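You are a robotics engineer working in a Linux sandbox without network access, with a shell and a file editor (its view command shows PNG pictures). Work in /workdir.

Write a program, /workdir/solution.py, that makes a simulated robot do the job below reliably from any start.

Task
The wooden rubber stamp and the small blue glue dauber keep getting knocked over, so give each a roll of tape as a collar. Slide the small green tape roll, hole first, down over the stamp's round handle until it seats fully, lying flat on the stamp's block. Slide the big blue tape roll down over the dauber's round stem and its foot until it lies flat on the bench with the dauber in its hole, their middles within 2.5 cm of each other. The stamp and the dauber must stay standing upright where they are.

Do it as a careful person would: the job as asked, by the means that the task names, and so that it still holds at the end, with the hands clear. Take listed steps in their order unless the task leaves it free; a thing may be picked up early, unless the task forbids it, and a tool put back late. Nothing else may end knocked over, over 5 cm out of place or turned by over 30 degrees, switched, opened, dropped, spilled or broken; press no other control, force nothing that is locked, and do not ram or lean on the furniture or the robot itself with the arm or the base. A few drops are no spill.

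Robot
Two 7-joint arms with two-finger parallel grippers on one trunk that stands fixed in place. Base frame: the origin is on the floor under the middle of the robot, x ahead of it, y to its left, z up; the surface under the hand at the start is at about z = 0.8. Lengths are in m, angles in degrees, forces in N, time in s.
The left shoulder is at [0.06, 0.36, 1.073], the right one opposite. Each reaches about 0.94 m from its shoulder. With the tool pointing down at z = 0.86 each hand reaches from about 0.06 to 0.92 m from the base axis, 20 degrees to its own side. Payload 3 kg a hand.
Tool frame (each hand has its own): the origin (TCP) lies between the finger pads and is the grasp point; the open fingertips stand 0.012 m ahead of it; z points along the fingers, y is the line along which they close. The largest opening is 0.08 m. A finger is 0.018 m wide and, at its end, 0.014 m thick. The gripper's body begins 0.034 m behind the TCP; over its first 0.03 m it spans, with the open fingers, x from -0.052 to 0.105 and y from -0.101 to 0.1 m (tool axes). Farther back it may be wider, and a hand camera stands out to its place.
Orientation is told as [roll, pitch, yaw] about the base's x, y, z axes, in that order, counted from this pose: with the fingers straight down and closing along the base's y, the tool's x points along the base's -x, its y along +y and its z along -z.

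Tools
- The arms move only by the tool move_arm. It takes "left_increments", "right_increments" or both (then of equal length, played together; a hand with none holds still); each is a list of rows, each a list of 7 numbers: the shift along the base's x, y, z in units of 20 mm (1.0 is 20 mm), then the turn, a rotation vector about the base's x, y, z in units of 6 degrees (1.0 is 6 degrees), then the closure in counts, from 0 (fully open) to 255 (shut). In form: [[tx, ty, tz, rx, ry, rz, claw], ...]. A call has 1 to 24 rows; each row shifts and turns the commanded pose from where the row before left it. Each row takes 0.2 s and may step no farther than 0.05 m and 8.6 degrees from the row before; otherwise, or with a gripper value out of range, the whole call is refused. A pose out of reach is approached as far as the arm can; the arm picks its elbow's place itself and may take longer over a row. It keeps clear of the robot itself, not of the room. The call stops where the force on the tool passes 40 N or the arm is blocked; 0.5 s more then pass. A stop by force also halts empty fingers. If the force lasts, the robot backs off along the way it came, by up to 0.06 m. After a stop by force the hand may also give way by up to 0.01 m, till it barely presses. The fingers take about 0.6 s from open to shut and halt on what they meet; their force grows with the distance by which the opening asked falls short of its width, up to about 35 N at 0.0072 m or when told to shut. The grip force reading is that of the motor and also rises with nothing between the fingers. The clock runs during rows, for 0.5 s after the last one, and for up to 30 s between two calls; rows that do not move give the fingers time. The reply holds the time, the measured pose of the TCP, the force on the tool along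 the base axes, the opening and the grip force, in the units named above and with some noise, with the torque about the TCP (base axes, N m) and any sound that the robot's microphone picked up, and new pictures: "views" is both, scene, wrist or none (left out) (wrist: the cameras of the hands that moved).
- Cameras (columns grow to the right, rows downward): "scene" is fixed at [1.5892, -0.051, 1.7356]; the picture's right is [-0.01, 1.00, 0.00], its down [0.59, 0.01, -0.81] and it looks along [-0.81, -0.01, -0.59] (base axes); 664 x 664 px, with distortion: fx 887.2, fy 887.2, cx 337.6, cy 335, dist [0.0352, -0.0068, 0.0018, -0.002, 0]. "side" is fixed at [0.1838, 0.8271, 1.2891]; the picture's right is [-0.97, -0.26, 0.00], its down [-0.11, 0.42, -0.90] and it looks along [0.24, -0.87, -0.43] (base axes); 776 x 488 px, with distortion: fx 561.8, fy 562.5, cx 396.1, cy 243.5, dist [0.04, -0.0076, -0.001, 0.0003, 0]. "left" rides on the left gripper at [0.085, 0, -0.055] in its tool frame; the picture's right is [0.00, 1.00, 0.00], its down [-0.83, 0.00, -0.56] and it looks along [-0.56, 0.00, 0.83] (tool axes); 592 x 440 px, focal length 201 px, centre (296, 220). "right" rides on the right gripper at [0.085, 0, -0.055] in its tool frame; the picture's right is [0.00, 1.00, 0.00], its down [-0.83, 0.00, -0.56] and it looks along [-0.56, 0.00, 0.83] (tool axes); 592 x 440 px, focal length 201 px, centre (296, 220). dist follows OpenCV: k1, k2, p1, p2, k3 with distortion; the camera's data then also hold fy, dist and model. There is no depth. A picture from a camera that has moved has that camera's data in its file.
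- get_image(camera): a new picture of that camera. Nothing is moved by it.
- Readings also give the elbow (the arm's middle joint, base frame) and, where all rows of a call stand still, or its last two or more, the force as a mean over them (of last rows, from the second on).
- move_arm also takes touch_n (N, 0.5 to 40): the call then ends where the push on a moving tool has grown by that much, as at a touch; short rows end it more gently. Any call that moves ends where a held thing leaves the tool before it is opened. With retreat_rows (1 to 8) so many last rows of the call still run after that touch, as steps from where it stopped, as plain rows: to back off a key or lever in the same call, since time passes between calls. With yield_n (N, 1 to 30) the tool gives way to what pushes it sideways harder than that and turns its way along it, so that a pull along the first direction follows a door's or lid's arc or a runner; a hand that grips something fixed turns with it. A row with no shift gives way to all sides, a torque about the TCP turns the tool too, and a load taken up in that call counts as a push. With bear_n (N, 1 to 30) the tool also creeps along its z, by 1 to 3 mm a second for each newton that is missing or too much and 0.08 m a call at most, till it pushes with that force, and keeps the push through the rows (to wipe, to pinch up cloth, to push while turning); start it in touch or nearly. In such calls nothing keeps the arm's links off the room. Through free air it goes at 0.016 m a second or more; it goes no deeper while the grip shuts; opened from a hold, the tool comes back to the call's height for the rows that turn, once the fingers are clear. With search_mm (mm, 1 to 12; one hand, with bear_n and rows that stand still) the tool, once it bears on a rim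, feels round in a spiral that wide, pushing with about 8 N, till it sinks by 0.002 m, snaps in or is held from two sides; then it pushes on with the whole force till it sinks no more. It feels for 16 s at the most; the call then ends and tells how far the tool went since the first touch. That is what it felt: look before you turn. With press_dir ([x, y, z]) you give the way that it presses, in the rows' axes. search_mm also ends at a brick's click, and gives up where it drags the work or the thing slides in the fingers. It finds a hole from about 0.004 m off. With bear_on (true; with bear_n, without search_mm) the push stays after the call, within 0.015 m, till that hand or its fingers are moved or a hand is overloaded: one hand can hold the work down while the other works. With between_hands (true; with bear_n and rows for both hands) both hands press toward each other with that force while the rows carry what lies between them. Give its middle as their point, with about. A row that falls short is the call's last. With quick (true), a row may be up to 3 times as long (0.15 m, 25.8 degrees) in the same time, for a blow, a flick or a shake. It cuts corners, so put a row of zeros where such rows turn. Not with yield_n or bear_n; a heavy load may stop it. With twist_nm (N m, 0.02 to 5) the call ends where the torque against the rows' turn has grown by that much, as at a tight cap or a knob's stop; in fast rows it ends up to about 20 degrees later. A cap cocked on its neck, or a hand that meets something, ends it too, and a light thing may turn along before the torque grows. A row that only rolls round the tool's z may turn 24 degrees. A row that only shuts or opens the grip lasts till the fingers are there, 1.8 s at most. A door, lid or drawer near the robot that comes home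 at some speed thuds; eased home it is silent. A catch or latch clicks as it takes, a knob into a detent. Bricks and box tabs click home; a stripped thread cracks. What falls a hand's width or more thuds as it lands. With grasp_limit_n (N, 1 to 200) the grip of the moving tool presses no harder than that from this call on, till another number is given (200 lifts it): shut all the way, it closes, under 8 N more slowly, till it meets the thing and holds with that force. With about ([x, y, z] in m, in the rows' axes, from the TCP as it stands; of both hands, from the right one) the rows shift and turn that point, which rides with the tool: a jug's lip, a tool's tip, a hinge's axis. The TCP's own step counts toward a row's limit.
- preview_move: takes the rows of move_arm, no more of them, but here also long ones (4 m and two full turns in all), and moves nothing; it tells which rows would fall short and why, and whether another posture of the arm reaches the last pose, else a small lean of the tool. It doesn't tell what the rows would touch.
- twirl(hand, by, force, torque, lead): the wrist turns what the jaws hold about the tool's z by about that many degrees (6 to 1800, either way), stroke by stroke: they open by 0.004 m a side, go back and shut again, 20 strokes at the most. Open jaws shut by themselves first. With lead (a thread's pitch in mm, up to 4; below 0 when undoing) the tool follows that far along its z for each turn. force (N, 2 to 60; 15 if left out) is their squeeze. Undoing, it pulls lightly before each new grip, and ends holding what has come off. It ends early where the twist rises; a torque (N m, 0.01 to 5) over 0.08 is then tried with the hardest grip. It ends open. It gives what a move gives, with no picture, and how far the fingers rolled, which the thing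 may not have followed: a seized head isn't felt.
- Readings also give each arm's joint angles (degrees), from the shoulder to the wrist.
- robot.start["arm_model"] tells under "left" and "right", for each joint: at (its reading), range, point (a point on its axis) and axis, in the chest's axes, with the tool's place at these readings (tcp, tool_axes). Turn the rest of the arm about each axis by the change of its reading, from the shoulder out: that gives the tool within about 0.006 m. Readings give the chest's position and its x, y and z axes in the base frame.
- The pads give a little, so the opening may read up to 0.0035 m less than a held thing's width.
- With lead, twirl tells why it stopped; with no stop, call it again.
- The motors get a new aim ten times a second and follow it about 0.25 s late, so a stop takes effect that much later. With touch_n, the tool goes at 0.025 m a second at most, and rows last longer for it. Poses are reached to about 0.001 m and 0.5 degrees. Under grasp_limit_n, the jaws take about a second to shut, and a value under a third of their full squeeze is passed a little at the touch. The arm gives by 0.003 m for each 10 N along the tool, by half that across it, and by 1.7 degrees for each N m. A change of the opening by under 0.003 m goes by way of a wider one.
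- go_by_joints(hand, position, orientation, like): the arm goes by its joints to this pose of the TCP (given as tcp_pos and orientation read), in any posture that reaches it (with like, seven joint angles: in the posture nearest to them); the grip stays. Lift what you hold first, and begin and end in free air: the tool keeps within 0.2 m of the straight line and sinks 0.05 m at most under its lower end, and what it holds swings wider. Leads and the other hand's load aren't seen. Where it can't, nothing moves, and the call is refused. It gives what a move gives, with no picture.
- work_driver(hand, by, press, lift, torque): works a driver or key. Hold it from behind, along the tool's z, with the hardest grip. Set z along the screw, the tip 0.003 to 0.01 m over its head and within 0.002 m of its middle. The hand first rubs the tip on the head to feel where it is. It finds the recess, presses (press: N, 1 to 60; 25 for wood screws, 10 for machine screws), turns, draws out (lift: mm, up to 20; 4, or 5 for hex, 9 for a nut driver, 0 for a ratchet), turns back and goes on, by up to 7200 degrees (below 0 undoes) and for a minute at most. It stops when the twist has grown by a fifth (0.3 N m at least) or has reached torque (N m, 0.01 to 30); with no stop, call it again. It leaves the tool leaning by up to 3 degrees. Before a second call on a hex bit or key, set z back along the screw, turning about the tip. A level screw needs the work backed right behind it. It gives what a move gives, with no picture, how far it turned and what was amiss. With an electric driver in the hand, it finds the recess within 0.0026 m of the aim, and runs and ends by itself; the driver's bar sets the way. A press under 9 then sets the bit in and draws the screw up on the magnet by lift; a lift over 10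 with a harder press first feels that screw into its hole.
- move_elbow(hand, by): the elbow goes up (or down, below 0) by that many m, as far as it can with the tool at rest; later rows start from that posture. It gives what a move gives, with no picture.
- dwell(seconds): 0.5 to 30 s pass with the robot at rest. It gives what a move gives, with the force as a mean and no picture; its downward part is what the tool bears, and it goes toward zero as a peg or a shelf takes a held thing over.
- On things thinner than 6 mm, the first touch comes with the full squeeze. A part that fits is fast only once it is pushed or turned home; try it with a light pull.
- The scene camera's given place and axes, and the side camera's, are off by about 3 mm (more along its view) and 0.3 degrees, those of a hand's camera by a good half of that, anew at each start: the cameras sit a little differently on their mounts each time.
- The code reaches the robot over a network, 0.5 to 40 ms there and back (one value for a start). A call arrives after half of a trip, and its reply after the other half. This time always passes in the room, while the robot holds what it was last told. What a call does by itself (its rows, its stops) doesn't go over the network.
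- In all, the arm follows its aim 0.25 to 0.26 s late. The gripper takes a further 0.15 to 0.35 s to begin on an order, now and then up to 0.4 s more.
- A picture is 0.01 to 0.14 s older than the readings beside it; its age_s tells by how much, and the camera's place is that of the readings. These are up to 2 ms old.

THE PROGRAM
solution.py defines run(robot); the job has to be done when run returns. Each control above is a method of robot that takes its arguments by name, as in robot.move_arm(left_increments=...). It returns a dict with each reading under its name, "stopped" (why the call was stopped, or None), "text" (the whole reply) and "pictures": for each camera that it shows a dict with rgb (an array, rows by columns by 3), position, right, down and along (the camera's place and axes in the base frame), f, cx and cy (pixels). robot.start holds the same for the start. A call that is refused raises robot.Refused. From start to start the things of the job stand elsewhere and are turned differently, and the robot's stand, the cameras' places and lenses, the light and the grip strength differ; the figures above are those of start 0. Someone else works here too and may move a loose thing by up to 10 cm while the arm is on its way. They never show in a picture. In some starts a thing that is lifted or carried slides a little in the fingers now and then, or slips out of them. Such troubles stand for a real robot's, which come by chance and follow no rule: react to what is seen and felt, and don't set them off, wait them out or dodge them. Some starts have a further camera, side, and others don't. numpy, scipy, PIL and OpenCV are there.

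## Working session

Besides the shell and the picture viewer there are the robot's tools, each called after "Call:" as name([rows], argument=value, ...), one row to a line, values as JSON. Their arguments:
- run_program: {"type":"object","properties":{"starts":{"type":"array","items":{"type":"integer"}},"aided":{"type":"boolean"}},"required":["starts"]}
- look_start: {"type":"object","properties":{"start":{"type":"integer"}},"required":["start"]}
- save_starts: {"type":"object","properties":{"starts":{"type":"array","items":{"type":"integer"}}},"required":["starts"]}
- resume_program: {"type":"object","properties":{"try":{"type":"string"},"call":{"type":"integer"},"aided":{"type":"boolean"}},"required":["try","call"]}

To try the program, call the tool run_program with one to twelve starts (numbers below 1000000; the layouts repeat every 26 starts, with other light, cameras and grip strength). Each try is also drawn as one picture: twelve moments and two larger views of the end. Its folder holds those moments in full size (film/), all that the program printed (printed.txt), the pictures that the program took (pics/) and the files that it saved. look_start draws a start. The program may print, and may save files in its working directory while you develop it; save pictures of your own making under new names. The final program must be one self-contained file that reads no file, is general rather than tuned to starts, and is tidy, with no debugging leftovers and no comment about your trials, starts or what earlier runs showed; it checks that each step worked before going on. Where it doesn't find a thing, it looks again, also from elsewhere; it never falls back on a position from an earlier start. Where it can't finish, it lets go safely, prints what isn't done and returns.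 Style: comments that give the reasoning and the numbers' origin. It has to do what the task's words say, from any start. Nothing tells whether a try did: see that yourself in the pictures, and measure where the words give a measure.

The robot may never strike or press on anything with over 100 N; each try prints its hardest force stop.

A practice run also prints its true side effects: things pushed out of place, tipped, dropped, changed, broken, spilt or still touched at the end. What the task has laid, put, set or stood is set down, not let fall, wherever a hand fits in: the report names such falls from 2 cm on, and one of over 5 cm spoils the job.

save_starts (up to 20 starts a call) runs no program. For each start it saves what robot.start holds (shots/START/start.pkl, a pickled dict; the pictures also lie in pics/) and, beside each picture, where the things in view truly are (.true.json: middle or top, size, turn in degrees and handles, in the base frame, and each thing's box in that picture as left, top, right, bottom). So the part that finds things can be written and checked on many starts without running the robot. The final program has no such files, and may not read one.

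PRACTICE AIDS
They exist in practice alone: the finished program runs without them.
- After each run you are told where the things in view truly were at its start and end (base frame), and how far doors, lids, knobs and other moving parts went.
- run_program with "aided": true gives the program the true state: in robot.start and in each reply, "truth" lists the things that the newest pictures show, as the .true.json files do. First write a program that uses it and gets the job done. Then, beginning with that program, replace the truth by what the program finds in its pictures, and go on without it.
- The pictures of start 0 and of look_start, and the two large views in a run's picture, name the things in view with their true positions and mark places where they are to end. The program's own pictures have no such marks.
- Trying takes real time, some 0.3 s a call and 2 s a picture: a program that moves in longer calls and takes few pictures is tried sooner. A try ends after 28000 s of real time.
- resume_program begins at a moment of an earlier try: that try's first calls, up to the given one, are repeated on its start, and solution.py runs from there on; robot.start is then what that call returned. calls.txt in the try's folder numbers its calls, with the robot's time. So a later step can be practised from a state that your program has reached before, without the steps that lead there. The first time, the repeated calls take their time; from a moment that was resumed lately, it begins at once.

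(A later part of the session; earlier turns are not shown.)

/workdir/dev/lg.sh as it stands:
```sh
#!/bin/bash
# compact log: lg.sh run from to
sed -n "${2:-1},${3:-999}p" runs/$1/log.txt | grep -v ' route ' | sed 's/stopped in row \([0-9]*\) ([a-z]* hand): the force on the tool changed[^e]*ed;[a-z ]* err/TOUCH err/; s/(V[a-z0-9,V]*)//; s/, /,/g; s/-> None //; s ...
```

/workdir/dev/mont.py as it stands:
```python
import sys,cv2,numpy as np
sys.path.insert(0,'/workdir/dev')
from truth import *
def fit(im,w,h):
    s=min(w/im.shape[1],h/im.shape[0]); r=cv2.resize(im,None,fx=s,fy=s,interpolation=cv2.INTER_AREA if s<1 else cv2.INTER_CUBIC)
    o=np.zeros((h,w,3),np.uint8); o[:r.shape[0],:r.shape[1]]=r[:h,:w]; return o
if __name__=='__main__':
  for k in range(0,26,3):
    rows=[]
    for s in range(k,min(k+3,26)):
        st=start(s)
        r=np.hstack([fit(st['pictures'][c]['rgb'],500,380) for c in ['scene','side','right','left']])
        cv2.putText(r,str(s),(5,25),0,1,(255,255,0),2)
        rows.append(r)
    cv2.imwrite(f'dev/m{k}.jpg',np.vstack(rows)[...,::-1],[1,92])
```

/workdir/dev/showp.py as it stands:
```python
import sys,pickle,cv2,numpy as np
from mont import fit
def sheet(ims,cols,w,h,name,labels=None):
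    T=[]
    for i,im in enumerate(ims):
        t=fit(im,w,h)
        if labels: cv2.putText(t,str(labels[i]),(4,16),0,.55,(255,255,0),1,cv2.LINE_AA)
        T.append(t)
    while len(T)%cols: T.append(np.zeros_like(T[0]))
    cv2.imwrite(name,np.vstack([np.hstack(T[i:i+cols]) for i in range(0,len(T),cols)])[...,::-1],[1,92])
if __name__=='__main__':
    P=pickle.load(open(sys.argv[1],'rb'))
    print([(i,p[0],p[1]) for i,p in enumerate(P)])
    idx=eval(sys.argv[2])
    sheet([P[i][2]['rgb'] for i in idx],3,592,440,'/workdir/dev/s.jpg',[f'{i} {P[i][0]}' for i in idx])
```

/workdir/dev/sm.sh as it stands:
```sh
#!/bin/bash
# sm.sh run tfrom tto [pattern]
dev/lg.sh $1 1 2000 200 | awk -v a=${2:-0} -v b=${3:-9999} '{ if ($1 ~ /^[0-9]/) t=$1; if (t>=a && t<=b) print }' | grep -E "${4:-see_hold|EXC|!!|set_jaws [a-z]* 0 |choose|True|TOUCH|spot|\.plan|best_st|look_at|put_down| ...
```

Call:
run_program(starts=[9,23,11,18,21,0,20,17])

```text
start 9: the program ran to its end; ended at 361 s after 239 calls; force stops 0; side effects: glue dauber was pushed out of place; glue dauber was to be left alone; picture: runs/015_start9/film.png
truly, at the start (base frame, m): insulating tape middle [0.554, -0.33, 0.809], turned 44.0 degrees; rubber stamp middle [0.796, -0.082, 0.839], turned 60.0 degrees; masking tape middle [0.363, 0.374, 0.812], turned 11.0 degrees; steel bench top top [0.738, -0.025, 0.8], turned -90.0 degrees; pine blank middle [0.672, -0.082, 0.834], turned -88.0 degrees; pine blank middle [0.671, -0.082, 0.822], turned -88.0 degrees; grooved pine coaster middle [0.655, 0.326, 0.806], turned -82.0 degrees; blue glue dauber middle [0.422, 0.176, 0.826], turned -90.0 degrees; pine blank middle [0.672, -0.082, 0.81], turned -90.0 degrees; cork pad middle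 [0.665, 0.186, 0.811], turned -90.0 degrees; blue parts box middle [0.67, -0.024, 0.822], turned -90.0 degrees; cork pad middle [0.666, 0.184, 0.808], turned -93.0 degrees; cork pad middle [0.665, 0.187, 0.805], turned -88.0 degrees; grooved pine coaster middle [0.65, 0.461, 0.806], turned -96.0 degrees; green cork tray middle [0.665, 0.186, 0.809], turned -90.0 degrees; press platen middle [0.751, -0.393, 0.946], slid to -0.0 (shut 0.0, open 0.07)
truly, at the end (base frame, m): insulating tape middle [0.797, -0.082, 0.826], turned -8.0 degrees; rubber stamp middle [0.796, -0.082, 0.839], turned 60.0 degrees; masking tape middle [0.363, 0.194, 0.812], turned -110.0 degrees; steel bench top top [0.738, -0.025, 0.8], turned -90.0 degrees
truly, parts that move: press platen slides from 0 (shut) to 70 (open) mm: -0 at the start, -0 to -0 on the way, -0 at the end; clamp pad slides from 0 (shut) to 30 (open) mm: -0 at the start, -0 to -0 on the way, -0 at the end; black vacuum lever turns from -25 (shut) to 25 (open) degrees: -25 at the start, -25 to -25 on the way, -25 at the end; transfer pusher slides from 0 (shut) to 122 (open) mm: -0 at the start, -0 to -0 on the way, -0 at the end; fittings drawer slides from 0 (shut) to 340 (open) mm: 0 at the start, 0 to 0 on the way, 0 at the end; yellow clamp lever turns from -25 (shut) to 25 (open) degrees: -25 at the start, -25 to -25 on the way, -25 at the end; red press lever turns from -25 (shut) to 25 (open) degrees: -25 at the start, -25 to -25 on the way, -25 at the end; blue transfer lever turns from -25 (shut) to 25 (open) degrees: -25 at the start, -25 to -25 on the way, -25 at the end
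TEST drop green tape roll [ 0.665 -0.151  0.889]
Setback: the green tape roll has slipped out of the fingers.
TEST drop blue tape roll [0.448 0.318 0.877]
Setback: the blue tape roll has slipped out of the fingers.
Setback: the blue tape roll has slipped out of the fingers.
Setback: the hand met something on its way down to the blue tape roll.
Setback: the hand met something on its way down to the blue tape roll.
Setback: the hand met something on its way down to the blue tape roll.
Setback: the hand met something on its way down to the blue tape roll.
Setback: the hand met something on its way down to the blue tape roll.
Setback: the hand met something on its way down to the blue tape roll.
Setback: the hand met something on its way down to the blue tape roll.
Setback: the hand met something on its way down to the blue tape roll.
Setback: the glue dauber is not where it was seen.
Done: the green tape roll around the rubber stamp.
NOT DONE: the blue tape roll around the glue dauber.

start 23: the program ran to its end; ended at 193 s after 108 calls; force stops 0; side effects: none; picture: runs/015_start23/film.png
truly, at the start (base frame, m): insulating tape middle [0.508, -0.185, 0.809], turned -48.0 degrees; rubber stamp middle [0.858, -0.133, 0.839], turned 45.0 degrees; masking tape middle [0.41, 0.33, 0.812], turned 166.0 degrees; steel bench top top [0.788, -0.025, 0.8], turned -90.0 degrees; pine blank middle [0.722, -0.084, 0.834], turned -88.0 degrees; blue glue dauber middle [0.492, -0.003, 0.826], turned -90.0 degrees; pine blank middle [0.721, -0.084, 0.822], turned -88.0 degrees; pine blank middle [0.722, -0.084, 0.81], turned -90.0 degrees; cork pad middle [0.715, 0.184, 0.811], turned -90.0 degrees; cork pad middle [0.716, 0.182, 0.808], turned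 -93.0 degrees; cork pad middle [0.715, 0.185, 0.805], turned -88.0 degrees; green cork tray middle [0.715, 0.184, 0.809], turned -90.0 degrees; pine blank middle [0.719, 0.031, 0.834], turned -89.0 degrees; blue parts box middle [0.72, -0.026, 0.822], turned -90.0 degrees; pine blank middle [0.72, 0.033, 0.822], turned -91.0 degrees; press platen middle [0.801, -0.393, 0.946], slid to -0.0 (shut 0.0, open 0.07)
truly, at the end (base frame, m): insulating tape middle [0.859, -0.132, 0.826], turned -14.0 degrees; rubber stamp middle [0.858, -0.133, 0.839], turned 45.0 degrees; masking tape middle [0.485, -0.004, 0.812], turned 41.0 degrees; steel bench top top [0.788, -0.025, 0.8], turned -90.0 degrees
truly, parts that move: press platen slides from 0 (shut) to 70 (open) mm: -0 at the start, -0 to -0 on the way, -0 at the end; clamp pad slides from 0 (shut) to 30 (open) mm: -0 at the start, -0 to -0 on the way, -0 at the end; packing drawer slides from 0 (shut) to 340 (open) mm: 0 at the start, 0 to 0 on the way, 0 at the end; black vacuum lever turns from -25 (shut) to 25 (open) degrees: -25 at the start, -25 to -25 on the way, -25 at the end; yellow clamp lever turns from -25 (shut) to 25 (open) degrees: -25 at the start, -25 to -25 on the way, -25 at the end; red press lever turns from -25 (shut) to 25 (open) degrees: -25 at the start, -25 to -25 on the way, -25 at the end; blue transfer lever turns from -25 (shut) to 25 (open) degrees: -25 at the start, -25 to -25 on the way, -25 at the end; tools drawer slides from 0 (shut) to 340 (open) mm: 0 at the start, 0 to 0 on the way, 0 at the end
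Setback: the green tape roll has moved under the hand.
TEST drop green tape roll [ 0.761 -0.124  0.896]
Setback: the green tape roll has slipped out of the fingers.
TEST drop blue tape roll [0.478 0.189 0.873]
Setback: the blue tape roll has slipped out of the fingers.
Done: the green tape roll around the rubber stamp.
Done: the blue tape roll around the glue dauber.

start 11: the program ran to its end; ended at 172 s after 106 calls; force stops 0; side effects: none; picture: runs/015_start11/film.png
truly, at the start (base frame, m): insulating tape middle [0.275, -0.241, 0.809], turned 127.0 degrees; rubber stamp middle [0.756, -0.104, 0.839], turned -90.0 degrees; masking tape middle [0.31, 0.183, 0.812], turned 4.0 degrees; steel bench top top [0.638, 0.075, 0.8], turned -90.0 degrees; press platen middle [0.651, -0.293, 0.946], slid to -0.0 (shut 0.0, open 0.07); clamp pad middle [0.527, -0.384, 0.83], slid to -0.0 (shut 0.0, open 0.03); blue glue dauber middle [0.403, 0.226, 0.826], turned -90.0 degrees; cork pad middle [0.565, 0.297, 0.811], turned -90.0 degrees; pine blank middle [0.572, 0.029, 0.834], turned -88.0 degrees; cork pad middle [0.566, 0.295, 0.808], turned -93.0 degrees; pine blank middle [0.569, 0.144, 0.834], turned -89.0 degrees; cork pad middle [0.565, 0.298, 0.805], turned -88.0 degrees; green cork tray middle [0.565, 0.297, 0.809], turned -90.0 degrees; pine blank middle [0.571, 0.029, 0.822], turned -88.0 degrees; pine blank middle [0.57, 0.146, 0.822], turned -91.0 degrees; pine blank middle [0.572, 0.029, 0.81], turned -90.0 degrees
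truly, at the end (base frame, m): insulating tape middle [0.757, -0.105, 0.826], turned 159.0 degrees; rubber stamp middle [0.756, -0.104, 0.839], turned -90.0 degrees; masking tape middle [0.395, 0.227, 0.812], turned -10.0 degrees; steel bench top top [0.638, 0.075, 0.8], turned -90.0 degrees; clear acrylic offcut middle [0.444, -0.654, 0.755], turned -108.0 degrees; short grey plastic strip middle [0.52, -0.668, 0.808], turned -90.0 degrees; long grey plastic bar middle [0.52, -0.731, 0.809], turned -90.0 degrees
truly, parts that move: press platen slides from 0 (shut) to 70 (open) mm: -0 at the start, -0 to -0 on the way, -0 at the end; clamp pad slides from 0 (shut) to 30 (open) mm: -0 at the start, -0 to -0 on the way, -0 at the end; fittings drawer slides from 0 (shut) to 340 (open) mm: 0 at the start, 0 to 0 on the way, 0 at the end; packing drawer slides from 0 (shut) to 340 (open) mm: 0 at the start, 0 to 0 on the way, 0 at the end; black vacuum lever turns from -25 (shut) to 25 (open) degrees: -25 at the start, -25 to -25 on the way, -25 at the end; yellow clamp lever turns from -25 (shut) to 25 (open) degrees: -25 at the start, -25 to -25 on the way, -25 at the end; red press lever turns from -25 (shut) to 25 (open) degrees: -25 at the start, -25 to -25 on the way, -25 at the end; blue transfer lever turns from -25 (shut) to 25 (open) degrees: -25 at the start, -25 to -25 on the way, -25 at the end
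TEST drop green tape roll [ 0.604 -0.099  0.915]
Setback: the green tape roll has slipped out of the fingers.
Setback: the green tape roll has moved under the hand.
TEST drop blue tape roll [0.368 0.337 0.868]
Setback: the blue tape roll has slipped out of the fingers.
Done: the green tape roll around the rubber stamp.
Done: the blue tape roll around the glue dauber.

start 18: the program ran to its end; ended at 375 s after 211 calls; force stops 0; side effects: none; picture: runs/015_start18/film.png
truly, at the start (base frame, m): insulating tape middle [0.525, -0.172, 0.809], turned -64.0 degrees; rubber stamp middle [0.84, -0.079, 0.839], turned 145.0 degrees; masking tape middle [0.406, 0.361, 0.812], turned -90.0 degrees; steel bench top top [0.688, 0.125, 0.8], turned -90.0 degrees; press platen middle [0.701, -0.243, 0.946], slid to -0.0 (shut 0.0, open 0.07); clamp pad middle [0.577, -0.334, 0.83], slid to -0.0 (shut 0.0, open 0.03); cork pad middle [0.615, 0.348, 0.811], turned -90.0 degrees; cork pad middle [0.616, 0.346, 0.808], turned -93.0 degrees; grooved pine coaster middle [0.719, -0.365, 0.864], turned -90.0 degrees; pine blank middle [0.619, 0.195, 0.834], turned -89.0 degrees; cork pad middle [0.616, 0.349, 0.805], turned -88.0 degrees; green cork tray middle [0.615, 0.348, 0.809], turned -90.0 degrees; pine blank middle [0.62, 0.197, 0.822], turned -91.0 degrees; pine blank middle [0.62, 0.195, 0.81], turned -88.0 degrees; pine blank middle [0.622, 0.08, 0.834], turned -88.0 degrees; grooved pine coaster middle [0.605, 0.488, 0.806], turned -82.0 degrees
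truly, at the end (base frame, m): insulating tape middle [0.84, -0.079, 0.826], turned -171.0 degrees; rubber stamp middle [0.84, -0.079, 0.839], turned 145.0 degrees; masking tape middle [0.314, 0.11, 0.812], turned 96.0 degrees; steel bench top top [0.688, 0.125, 0.8], turned -90.0 degrees
truly, parts that move: press platen slides from 0 (shut) to 70 (open) mm: -0 at the start, -0 to -0 on the way, -0 at the end; clamp pad slides from 0 (shut) to 30 (open) mm: -0 at the start, -0 to -0 on the way, -0 at the end; black vacuum lever turns from -25 (shut) to 25 (open) degrees: -25 at the start, -25 to -25 on the way, -25 at the end; fittings drawer slides from 0 (shut) to 340 (open) mm: 0 at the start, 0 to 0 on the way, 0 at the end; transfer pusher slides from 0 (shut) to 122 (open) mm: -0 at the start, -0 to -0 on the way, -0 at the end; packing drawer slides from 0 (shut) to 340 (open) mm: 0 at the start, 0 to 0 on the way, 0 at the end; yellow clamp lever turns from -25 (shut) to 25 (open) degrees: -25 at the start, -25 to -25 on the way, -25 at the end; red press lever turns from -25 (shut) to 25 (open) degrees: -25 at the start, -25 to -25 on the way, -25 at the end
TEST drop green tape roll [ 0.685 -0.024  0.985]
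Setback: the green tape roll has slipped out of the fingers.
Setback: the green tape roll is not where it was seen.
Setback: this grip leaves the hand no room over the rubber stamp.
Setback: the green tape roll has slipped out of the fingers.
Setback: the blue tape roll has slipped out of the fingers.
TEST drop blue tape roll [0.399 0.29  0.874]
Setback: the blue tape roll has slipped out of the fingers.
Setback: the blue tape roll has slipped out of the fingers.
Setback: the blue tape roll has slipped out of the fingers.
Done: the green tape roll around the rubber stamp.
Done: the blue tape roll around the glue dauber.

start 21: the program ran to its end; ended at 238 s after 142 calls; force stops 0; side effects: none; picture: runs/015_start21/film.png
truly, at the start (base frame, m): insulating tape middle [0.35, -0.352, 0.809], turned -115.0 degrees; rubber stamp middle [0.89, -0.353, 0.839], turned 90.0 degrees; masking tape middle [0.408, 0.263, 0.812], turned -15.0 degrees; steel bench top top [0.738, -0.125, 0.8], turned -90.0 degrees; blue glue dauber middle [0.409, -0.087, 0.826], turned -90.0 degrees; press platen middle [0.751, -0.493, 0.946], slid to -0.0 (shut 0.0, open 0.07); pine blank middle [0.672, -0.22, 0.834], turned -88.0 degrees; cork pad middle [0.665, 0.048, 0.811], turned -90.0 degrees; pine blank middle [0.671, -0.22, 0.822], turned -88.0 degrees; cork pad middle [0.666, 0.046, 0.808], turned -93.0 degrees; cork pad middle [0.665, 0.049, 0.805], turned -88.0 degrees; green cork tray middle [0.665, 0.048, 0.809], turned -90.0 degrees; pine blank middle [0.672, -0.22, 0.81], turned -90.0 degrees; pine blank middle [0.669, -0.105, 0.834], turned -89.0 degrees; grooved pine coaster middle [0.655, 0.188, 0.806], turned -82.0 degrees; pine blank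 middle [0.67, -0.103, 0.822], turned -91.0 degrees
truly, at the end (base frame, m): insulating tape middle [0.89, -0.354, 0.826], turned -152.0 degrees; rubber stamp middle [0.89, -0.353, 0.839], turned 90.0 degrees; masking tape middle [0.407, -0.093, 0.812], turned -132.0 degrees; steel bench top top [0.738, -0.125, 0.8], turned -90.0 degrees
truly, parts that move: press platen slides from 0 (shut) to 70 (open) mm: -0 at the start, -0 to -0 on the way, -0 at the end; clamp pad slides from 0 (shut) to 30 (open) mm: -0 at the start, -0 to -0 on the way, -0 at the end; fittings drawer slides from 0 (shut) to 340 (open) mm: 0 at the start, 0 to 0 on the way, 0 at the end; packing drawer slides from 0 (shut) to 340 (open) mm: 0 at the start, 0 to 0 on the way, 0 at the end; black vacuum lever turns from -25 (shut) to 25 (open) degrees: -25 at the start, -25 to -25 on the way, -25 at the end; yellow clamp lever turns from -25 (shut) to 25 (open) degrees: -25 at the start, -25 to -25 on the way, -25 at the end; red press lever turns from -25 (shut) to 25 (open) degrees: -25 at the start, -25 to -25 on the way, -25 at the end; blue transfer lever turns from -25 (shut) to 25 (open) degrees: -25 at the start, -25 to -25 on the way, -25 at the end
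Setback: the green tape roll has moved under the hand.
TEST drop green tape roll [ 0.658 -0.261  0.9  ]
Setback: the green tape roll has slipped out of the fingers.
Setback: the blue tape roll has slipped out of the fingers.
Setback: the blue tape roll has slipped out of the fingers.
Setback: the blue tape roll has slipped out of the fingers.
Done: the green tape roll around the rubber stamp.
Done: the blue tape roll around the glue dauber.

start 0: the program ran to its end; ended at 320 s after 222 calls; force stops 0; side effects: none; picture: runs/015_start0/film.png
truly, at the start (base frame, m): insulating tape middle [0.525, -0.312, 0.809], turned -166.0 degrees; rubber stamp middle [0.816, -0.335, 0.839], turned 179.0 degrees; masking tape middle [0.431, 0.301, 0.812], turned 124.0 degrees; steel bench top top [0.688, -0.075, 0.8], turned -90.0 degrees; cork pad middle [0.631, 0.115, 0.811], turned -90.0 degrees; cork pad middle [0.632, 0.113, 0.808], turned -93.0 degrees; cork pad middle [0.631, 0.116, 0.805], turned -88.0 degrees; green cork tray middle [0.631, 0.115, 0.809], turned -90.0 degrees; pine blank middle [0.635, -0.038, 0.834], turned -89.0 degrees; pine blank middle [0.636, -0.036, 0.822], turned -90.0 degrees; press platen middle [0.701, -0.443, 0.946], slid to -0.0 (shut 0.0, open 0.07); grooved pine coaster middle [0.621, 0.255, 0.806], turned -82.0 degrees; pine blank middle [0.636, -0.038, 0.81], turned -88.0 degrees; sanding block middle [0.756, 0.24, 0.815], turned -80.0 degrees; green feed lever middle [0.863, 0.105, 0.883], turned to -25.0 degrees (shut -25.0, open 25.0); blue transfer lever middle [0.863, 0.045, 0.883], turned to -25.0 degrees (shut -25.0, open 25.0)
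truly, at the end (base frame, m): insulating tape middle [0.723, -0.25, 0.822], turned -159.0 degrees; rubber stamp middle [0.816, -0.335, 0.839], turned 179.0 degrees; masking tape middle [0.436, -0.307, 0.812], turned 33.0 degrees; steel bench top top [0.688, -0.075, 0.8], turned -90.0 degrees
truly, parts that move: press platen slides from 0 (shut) to 70 (open) mm: -0 at the start, -0 to -0 on the way, -0 at the end; green feed lever turns from -25 (shut) to 25 (open) degrees: -25 at the start, -25 to -25 on the way, -25 at the end; blue transfer lever turns from -25 (shut) to 25 (open) degrees: -25 at the start, -25 to -25 on the way, -25 at the end; clamp pad slides from 0 (shut) to 30 (open) mm: -0 at the start, -0 to -0 on the way, -0 at the end; transfer pusher slides from 0 (shut) to 122 (open) mm: -0 at the start, -0 to -0 on the way, -0 at the end; fittings drawer slides from 0 (shut) to 340 (open) mm: 0 at the start, 0 to 0 on the way, 0 at the end; packing drawer slides from 0 (shut) to 340 (open) mm: 0 at the start, 0 to 0 on the way, 0 at the end; black vacuum lever turns from -25 (shut) to 25 (open) degrees: -25 at the start, -25 to -25 on the way, -25 at the end
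Setback: there is less room at the green tape roll than it seemed from afar.
TEST drop green tape roll [ 0.732 -0.214  0.919]
Setback: the green tape roll has slipped out of the fingers.
Setback: the green tape roll is not where it was seen.
Setback: the green tape roll is not where it was seen.
Setback: the green tape roll is not where it was seen.
Setback: the green tape roll is not where it was seen.
Setback: the green tape roll is not where it was seen.
Setback: the green tape roll is not where it was seen.
Setback: the green tape roll is not where it was seen.
Setback: the green tape roll is not where it was seen.
Setback: the green tape roll is not where it was seen.
Setback: the green tape roll is not where it was seen.
TEST drop blue tape roll [ 0.495 -0.377  0.883]
Setback: the blue tape roll has slipped out of the fingers.
Setback: the blue tape roll has slipped out of the fingers.
NOT DONE: the green tape roll around the rubber stamp.
Done: the blue tape roll around the glue dauber.

start 20: the program ran to its end; ended at 142 s after 115 calls; force stops 0; side effects: none; picture: runs/015_start20/film.png
truly, at the start (base frame, m): insulating tape middle [0.407, -0.3, 0.809], turned 36.0 degrees; rubber stamp middle [0.787, -0.309, 0.839], turned 81.0 degrees; masking tape middle [0.428, 0.378, 0.812], turned -74.0 degrees; steel bench top top [0.738, -0.075, 0.8], turned -90.0 degrees; blue glue dauber middle [0.481, -0.287, 0.826], turned -90.0 degrees; press platen middle [0.751, -0.443, 0.946], slid to -0.0 (shut 0.0, open 0.07); pine blank middle [0.669, -0.009, 0.834], turned -89.0 degrees; pine blank middle [0.67, -0.007, 0.822], turned -90.0 degrees; pine blank middle [0.672, -0.124, 0.834], turned -88.0 degrees; pine blank middle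 [0.67, -0.009, 0.81], turned -88.0 degrees; clamp pad middle [0.627, -0.534, 0.83], slid to -0.0 (shut 0.0, open 0.03); pine blank middle [0.671, -0.124, 0.822], turned -88.0 degrees; blue parts box middle [0.67, -0.066, 0.822], turned -90.0 degrees; cork pad middle [0.665, 0.144, 0.811], turned -90.0 degrees; cork pad middle [0.666, 0.142, 0.808], turned -93.0 degrees; cork pad middle [0.665, 0.145, 0.805], turned -88.0 degrees
truly, at the end (base frame, m): insulating tape middle [0.821, -0.302, 0.819], turned 136.0 degrees; rubber stamp middle [0.776, -0.314, 0.839], turned 76.0 degrees; masking tape middle [0.482, -0.28, 0.812], turned -61.0 degrees; steel bench top top [0.738, -0.075, 0.8], turned -90.0 degrees
truly, parts that move: press platen slides from 0 (shut) to 70 (open) mm: -0 at the start, -0 to -0 on the way, -0 at the end; clamp pad slides from 0 (shut) to 30 (open) mm: -0 at the start, -0 to -0 on the way, -0 at the end; fittings drawer slides from 0 (shut) to 340 (open) mm: 0 at the start, 0 to 0 on the way, 0 at the end; packing drawer slides from 0 (shut) to 340 (open) mm: 0 at the start, 0 to 0 on the way, 0 at the end; black vacuum lever turns from -25 (shut) to 25 (open) degrees: -25 at the start, -25 to -25 on the way, -25 at the end; yellow clamp lever turns from -25 (shut) to 25 (open) degrees: -25 at the start, -25 to -25 on the way, -25 at the end; red press lever turns from -25 (shut) to 25 (open) degrees: -25 at the start, -25 to -25 on the way, -25 at the end; tools drawer slides from 0 (shut) to 340 (open) mm: 0 at the start, 0 to 0 on the way, 0 at the end
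TEST drop green tape roll [ 0.828 -0.241  0.916]
Setback: the green tape roll has slipped out of the fingers.
Setback: no hand has room to take the green tape roll.
Setback: no hand has room to take the green tape roll.
Setback: no hand has room to take the green tape roll.
Setback: no hand has room to take the green tape roll.
Setback: no hand has room to take the green tape roll.
Setback: no hand has room to take the green tape roll.
Setback: no hand has room to take the green tape roll.
Setback: no hand has room to take the green tape roll.
Setback: no hand has room to take the green tape roll.
Setback: no hand has room to take the green tape roll.
Setback: no hand has room to take the green tape roll.
TEST drop blue tape roll [ 0.52  -0.173  0.871]
Setback: the blue tape roll has slipped out of the fingers.
NOT DONE: the green tape roll around the rubber stamp.
Done: the blue tape roll around the glue dauber.

start 17: the program ran to its end; ended at 182 s after 121 calls; force stops 0; side effects: none; picture: runs/015_start17/film.png
truly, at the start (base frame, m): insulating tape middle [0.629, -0.374, 0.809], turned 76.0 degrees; rubber stamp middle [0.709, -0.263, 0.839], turned 14.0 degrees; masking tape middle [0.468, 0.087, 0.812], turned 55.0 degrees; steel bench top top [0.788, -0.075, 0.8], turned -90.0 degrees; blue glue dauber middle [0.546, -0.039, 0.826], turned -90.0 degrees; pine blank middle [0.722, -0.161, 0.834], turned -88.0 degrees; pine blank middle [0.721, -0.161, 0.822], turned -88.0 degrees; pine blank middle [0.722, -0.161, 0.81], turned -90.0 degrees; press platen middle [0.801, -0.443, 0.946], slid to -0.0 (shut 0.0, open 0.07); fittings drawer middle [0.506, -0.357, 0.675], slid to 0.0 (shut 0.0, open 0.34); clamp pad middle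 [0.677, -0.534, 0.83], slid to -0.0 (shut 0.0, open 0.03); blue parts box middle [0.72, -0.103, 0.822], turned -90.0 degrees
truly, at the end (base frame, m): insulating tape middle [0.71, -0.263, 0.826], turned 39.0 degrees; rubber stamp middle [0.707, -0.264, 0.839], turned 14.0 degrees; masking tape middle [0.538, -0.038, 0.812], turned 38.0 degrees; steel bench top top [0.788, -0.075, 0.8], turned -90.0 degrees
truly, parts that move: press platen slides from 0 (shut) to 70 (open) mm: -0 at the start, -0 to -0 on the way, -0 at the end; fittings drawer slides from 0 (shut) to 340 (open) mm: 0 at the start, 0 to 0 on the way, 0 at the end; clamp pad slides from 0 (shut) to 30 (open) mm: -0 at the start, -0 to -0 on the way, -0 at the end; packing drawer slides from 0 (shut) to 340 (open) mm: 0 at the start, 0 to 0 on the way, 0 at the end; black vacuum lever turns from -25 (shut) to 25 (open) degrees: -25 at the start, -25 to -25 on the way, -25 at the end; yellow clamp lever turns from -25 (shut) to 25 (open) degrees: -25 at the start, -25 to -25 on the way, -25 at the end; tools drawer slides from 0 (shut) to 340 (open) mm: 0 at the start, 0 to 0 on the way, 0 at the end; stock drawer slides from 0 (shut) to 340 (open) mm: 0 at the start, 0 to 0 on the way, 0 at the end
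Setback: the green tape roll has moved under the hand.
TEST drop green tape roll [ 0.668 -0.203  0.894]
Setback: the green tape roll has slipped out of the fingers.
Setback: the green tape roll lies 30 mm from where it was seen.
Setback: the green tape roll has slipped out of the fingers.
Setback: the blue tape roll has slipped out of the fingers.
TEST drop blue tape roll [0.53  0.063 0.875]
Setback: the blue tape roll has slipped out of the fingers.
Done: the green tape roll around the rubber stamp.
Done: the blue tape roll around the glue dauber.
```

```bash
cd /workdir; dev/sm.sh 015_start9 125 200 "see_hold|EXC|!!|set_jaws|choose|spot|measure (blue|glue)|TOUCH|is_coll" | cut -c1-150 | head -40; cd dev; python3 showp.py ../runs/015_start9/pics.pkl "[0]" | tr ')' '\n' | tail -32 | tr -d "\n'(" 
```

```text
 128.7 measure blue Vright30 -> 0.0001622 0.4471,0.3196,0.7999/t0
 130.7 measure blue Vright31 -> 0.0001949 0.447,0.3194,0.8/t0
 133.0 set_jaws right 0 o0.018 43.2N F[-0.3,0.1,0.5]
 135.3 see_hold -> Vright32 0.0004,-0.0465,0.0232/t180 0.4467,0.3202,0.879/t0
 138.9 see_hold -> Vright33 -0.0001,-0.0464,0.0233/t180 0.4224,0.2711,0.8706/t0
 138.9 measure glue Vright33 -> 0.001349 0.4213,0.1765,0.8003/t0
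 143.6 set_jaws right 0.026 o0.0262 0.0N F[0.2,0.5,0.3]
 143.6 move right [0.369,0.189,0.896,75.941,0.058,0.156] -> EXC the blue tape roll has slipped out of the fingers err[-0.8,0.7,-0.3] F[0.2,0.5,0.3] o0
 143.6 spot blue  -> True 0.3872,0.1792,0.8001/t1
 146.1 is_collared blue glue -> False 0.3872,0.1802,0.7989/t1
 146.1 choose_grip blue glue -> (Grip(right,0,1),-16.21,2.756) [2.2s]
 149.7 set_jaws right 0.042 o0.0418 0.1N F[0.7,0.2,-0.2]
 152.9 measure blue Vright40 -> 0.0013 0.3873,0.1795,0.8/t0
 156.6 measure blue Vright41 -> 0.0002918 0.3876,0.1794,0.8/t0
 158.9 move right ([0.375,0.134,0.822,-16.211,0.0,0.0]) TOUCH err[0.4,0.4,3.7] F[0.4,-0.6,0.9] o0.0418 
 158.9 measure blue Vright42 -> 0.001454 0.3865,0.1803,0.8002/t0
 163.6 is_collared blue glue -> False 0.3869,0.181,0.7987/t1
 163.6 choose_grip blue glue -> (Grip(right,0,-1),13.85,2.763) [2.2s]
 167.0 set_jaws right 0.042 o0.0418 0.1N F[0.2,0.1,-0.4]
 168.3 measure blue Vright45 -> 0.0009278 0.3864,0.1804,0.7993/t0
 171.4 move right ([0.375,0.226,0.848,13.852,0.0,0.0]) TOUCH err[0.7,-0.3,16.9] F[0.3,0.4,0.7] o0.0418 
 171.4 measure blue Vright46 -> 0.0001586 0.3865,0.1806,0.8001/t0
 174.3 is_collared blue glue -> False 0.3869,0.181,0.7999/t1
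 174.3 choose_grip blue glue -> (Grip(right,0,-1),163.9,2.616) [2.3s]
 177.8 set_jaws right 0.042 o0.0418 0.0N F[-0.3,0.2,-0.8]
 185.0 measure blue Vright49 -> 0.001151 0.3864,0.18,0.8003/t0
 188.9 measure blue Vright50 -> 0.000118 0.3864,0.18,0.7999/t0
 190.9 move right ([0.373,0.135,0.822,163.851,0.0,0.0]) TOUCH err[-0.3,0.2,6.9] F[0.5,0.4,0.5] o0.0418 
 190.9 measure blue Vright51 -> 0.001939 0.3847,0.1811,0.8001/t0
 196.2 is_collared blue glue -> False 0.3843,0.181,0.7987/t1
 196.2 choose_grip blue glue -> (Grip(right,0,1),194.1,2.801) [2.1s]
 199.5 set_jaws right 0.042 o0.0418 0.2N F[0.6,-0.6,-0.6]
, 29, t124.8, right, 30, t128.7, right, 31, t130.7, right, 32, t135.3, right, 33, t138.9, right, 34, t143.6, scene, 35, t143.6, right, 36, t143.6, left, 37, t143.6, side, 38, t143.6, right, 39, t146.1, right, 40, t152.9, right, 41, t156.6, right, 42, t158.9, right, 43, t158.9, right, 44, t163.6, right, 45, t168.3, right, 46, t171.4, right, 47, t171.4, right, 48, t174.3, right, 49, t185.0, right, 50, t188.9, right, 51, t190.9, right, 52, t190.9, right, 53, t196.2, right, 54, t201.6, right, 55, t204.5, right, 56, t204.5, right, 57, t207.8, right, 58, t212.8, right, 59, t216.7, right]
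```

```bash
cd /workdir/dev; python3 showp.py ../runs/015_start9/pics.pkl "[39,40,42]" >/dev/null; cd ..; dev/sm.sh 015_start9 135 146 "." | cut -c1-170
```

```text
 135.3 move right [0.407,0.296,0.902,120.2,0.0,-0.2] err[-0.6,0.8,0.1] F[-0.1,0.2,-1.5] o0.018 
 .confirm Vright32 blue (0.4467,0.3202,0.879/t0,0.9818)
 135.3 see_hold -> Vright32 0.0004,-0.0465,0.0232/t180 0.4467,0.3202,0.879/t0
 .plan (0.1727,85.94,0)
 135.3 best_stance right [28] -> (0.1006,[0.375,0.275,0.895,85.941,0.026,0.0]) 
 138.9 move right [0.375,0.275,0.895,85.941,0.026,0.0] err[0.9,-1.2,-1.1] F[0.5,0.0,-0.8] o0.018 
 .confirm Vright33 blue (0.4224,0.2711,0.8706/t0,0.9755)
 138.9 see_hold -> Vright33 -0.0001,-0.0464,0.0233/t180 0.4224,0.2711,0.8706/t0
 .confirm Vright33 glue (0.4213,0.1765,0.8003/t0,0.8842)
 138.9 measure glue Vright33 -> 0.001349 0.4213,0.1765,0.8003/t0
 .plan (0.1007,75.94,0)
 143.6 set_jaws right 0.026 o0.0262 0.0N F[0.2,0.5,0.3]
 143.6 move right [0.369,0.189,0.896,75.941,0.058,0.156] -> EXC the blue tape roll has slipped out of the fingers err[-0.8,0.7,-0.3] F[0.2,0.5,0.3] o0
 .find blue (0.3872,0.1792,0.8001/t1,1.404)
 143.6 spot blue  -> True 0.3872,0.1792,0.8001/t1
 143.6 locate blue -> True 
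 .match Vright38 glue (0.2934,0.4265,0.1603,0.8003/t0,1)
 .confirm Vright38 blue (0.3872,0.1792,0.8/t1,0.9656)
 143.6 best_stance left <generator object Job.look_at.<locals>.options at 0x7f1efc65b640> -> (5.068,[0.452,0.236,0.937,63.081,0.0,45.0]) 
 143.6 best_stance right <generator object Job.look_at.<locals>.options at 0x7f1efc65b640> -> (4.848,[0.394,0.136,0.945,56.048,0.0,0.0]) 
```

View /workdir/dev/s.jpg

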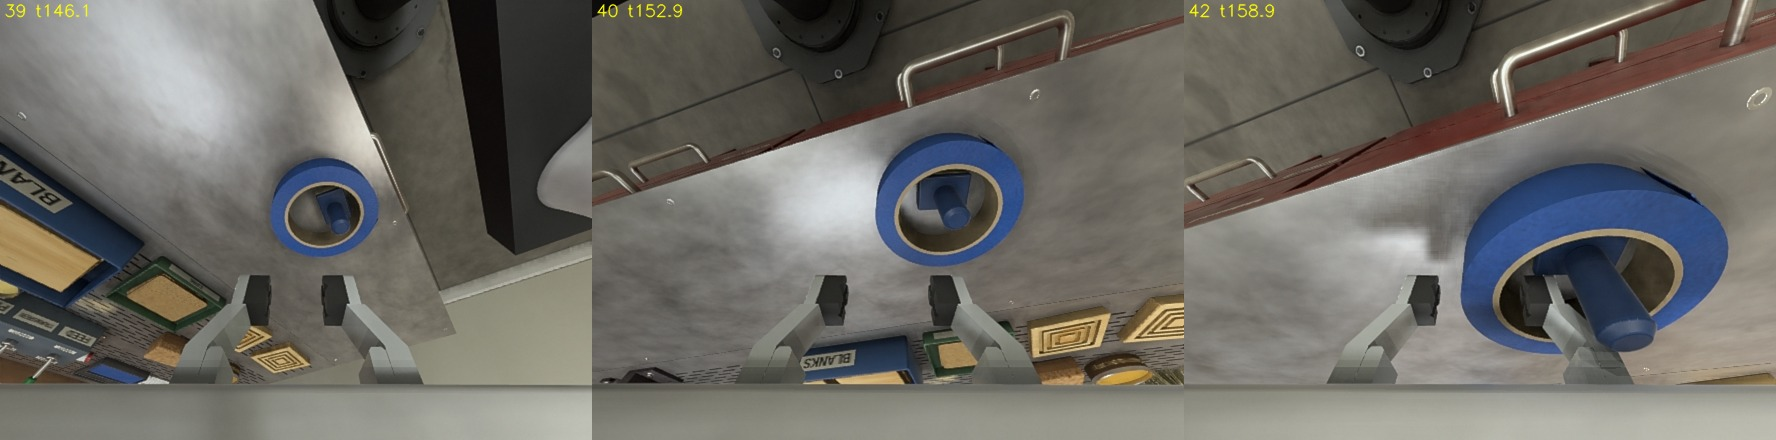

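```bash
cd /workdir; dev/sm.sh 015_start0 55 110 "EXC|!!|choose|spot|measure|TOUCH|is_coll|confirm|find|look_at" | cut -c1-150 | head -30; dev/sm.sh 015_start20 50 70 "EXC|!!|choose|spot|measure|TOUCH|is_coll|confirm|find|look_at|jaws" | cut -c1-150 | head -12
```

```text
 .find green (0.7237,-0.2549,0.8129/t24,1.297)
 62.3 spot green  -> True 0.7237,-0.2549,0.8129/t24
 62.3 is_collared green rubber -> False 0.7237,-0.2549,0.8129/t24
 62.3 choose_grip green rubber -> (Grip(right,12,0),-80.99,4.25) [3.2s]
 .confirm Vright13 green (0.7213,-0.2538,0.8124/t26,0.924)
 80.4 measure green Vright13 -> 0.002907 0.7213,-0.2538,0.8124/t26
 .confirm Vright14 green (0.7211,-0.2538,0.812/t25,0.6541)
 .find green (0.7211,-0.2538,0.812/t25,0.6504)
 84.3 spot green (([0.0,0.0,1.0],0.8095),([-0.0311,-0.4344,0.9002],0.821)) -> True 0.7211,-0.2538,0.812/t25
 84.3 measure green Vright14 -> 0.0004306 0.7211,-0.2538,0.812/t25
 .confirm Vright15 green (0.7209,-0.2543,0.8121/t25,0.6199)
 .find green (0.7073,-0.4456,0.7808/t22,0.319)
 86.5 spot green (([0.0,0.0,1.0],0.8095),([-0.0437,-0.4127,0.9098],0.8206)) -> False 0.7211,-0.2538,0.812/t25
 86.5 measure green Vright15 -> EXC the green tape roll is not where it was seen 0.7211,-0.2538,0.812/t25
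 .find green (0.7212,-0.2538,0.812/t25,1.156)
 90.0 spot green  -> True 0.7212,-0.2538,0.812/t25
 90.0 is_collared green rubber -> False 0.7212,-0.2538,0.812/t25
 90.0 choose_grip green rubber -> (Grip(right,12,0),-80.87,4.405) [4.0s]
 .confirm Vright20 green (0.7207,-0.2545,0.8112/t26,0.9257)
 96.6 measure green Vright20 -> 0.001111 0.7207,-0.2545,0.8112/t26
 .confirm Vright21 green (0.721,-0.2537,0.812/t25,0.6348)
 .find green (0.721,-0.2537,0.812/t25,0.6387)
 100.5 spot green (([0.0,0.0,1.0],0.8095),([-0.0536,-0.4385,0.8972],0.8197)) -> True 0.721,-0.2537,0.812/t25
 100.5 measure green Vright21 -> 0.00112 0.721,-0.2537,0.812/t25
 .confirm Vright22 green (0.7208,-0.2545,0.8122/t25,0.6235)
 .find green (0.6831,-0.4409,0.7742/t30,0.256)
 102.8 spot green (([0.0,0.0,1.0],0.8095),([-0.0456,-0.4152,0.9086],0.8206)) -> False 0.721,-0.2537,0.812/t25
 102.8 measure green Vright22 -> EXC the green tape roll is not where it was seen 0.721,-0.2537,0.812/t25
 .find green (0.7212,-0.2539,0.8122/t25,1.149)
 106.4 spot green  -> True 0.7212,-0.2539,0.8122/t25
 50.4 set_jaws right 0.07 o0.0697 0.1N F[0.9,0.5,0.0]
 52.2 set_jaws right 0 o0.0 27.2N F[0.4,0.1,0.4]
 54.9 set_jaws right 0.07 o0.0696 0.0N F[0.4,-0.7,-0.6]
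 .find green (0.8205,-0.3012,0.8093/t18,1.217)
 54.9 spot green  -> True 0.8205,-0.3012,0.8093/t18
 54.9 is_collared green rubber -> False 0.8205,-0.3012,0.8093/t18
 54.9 choose_grip green rubber -> EXC no hand has room to take the green tape roll 
 .find green (0.8205,-0.3012,0.8094/t18,1.206)
 54.9 spot green  -> True 0.8205,-0.3012,0.8094/t18
 54.9 is_collared green rubber -> False 0.8205,-0.3012,0.8094/t18
 54.9 choose_grip green rubber -> EXC no hand has room to take the green tape roll 
 .find green (0.8205,-0.3011,0.8093/t18,1.203)
```

```bash
cd /workdir/dev; python3 showp.py ../runs/015_start0/pics.pkl "[13,14,15]" >/dev/null
```

```text
(no output)
```

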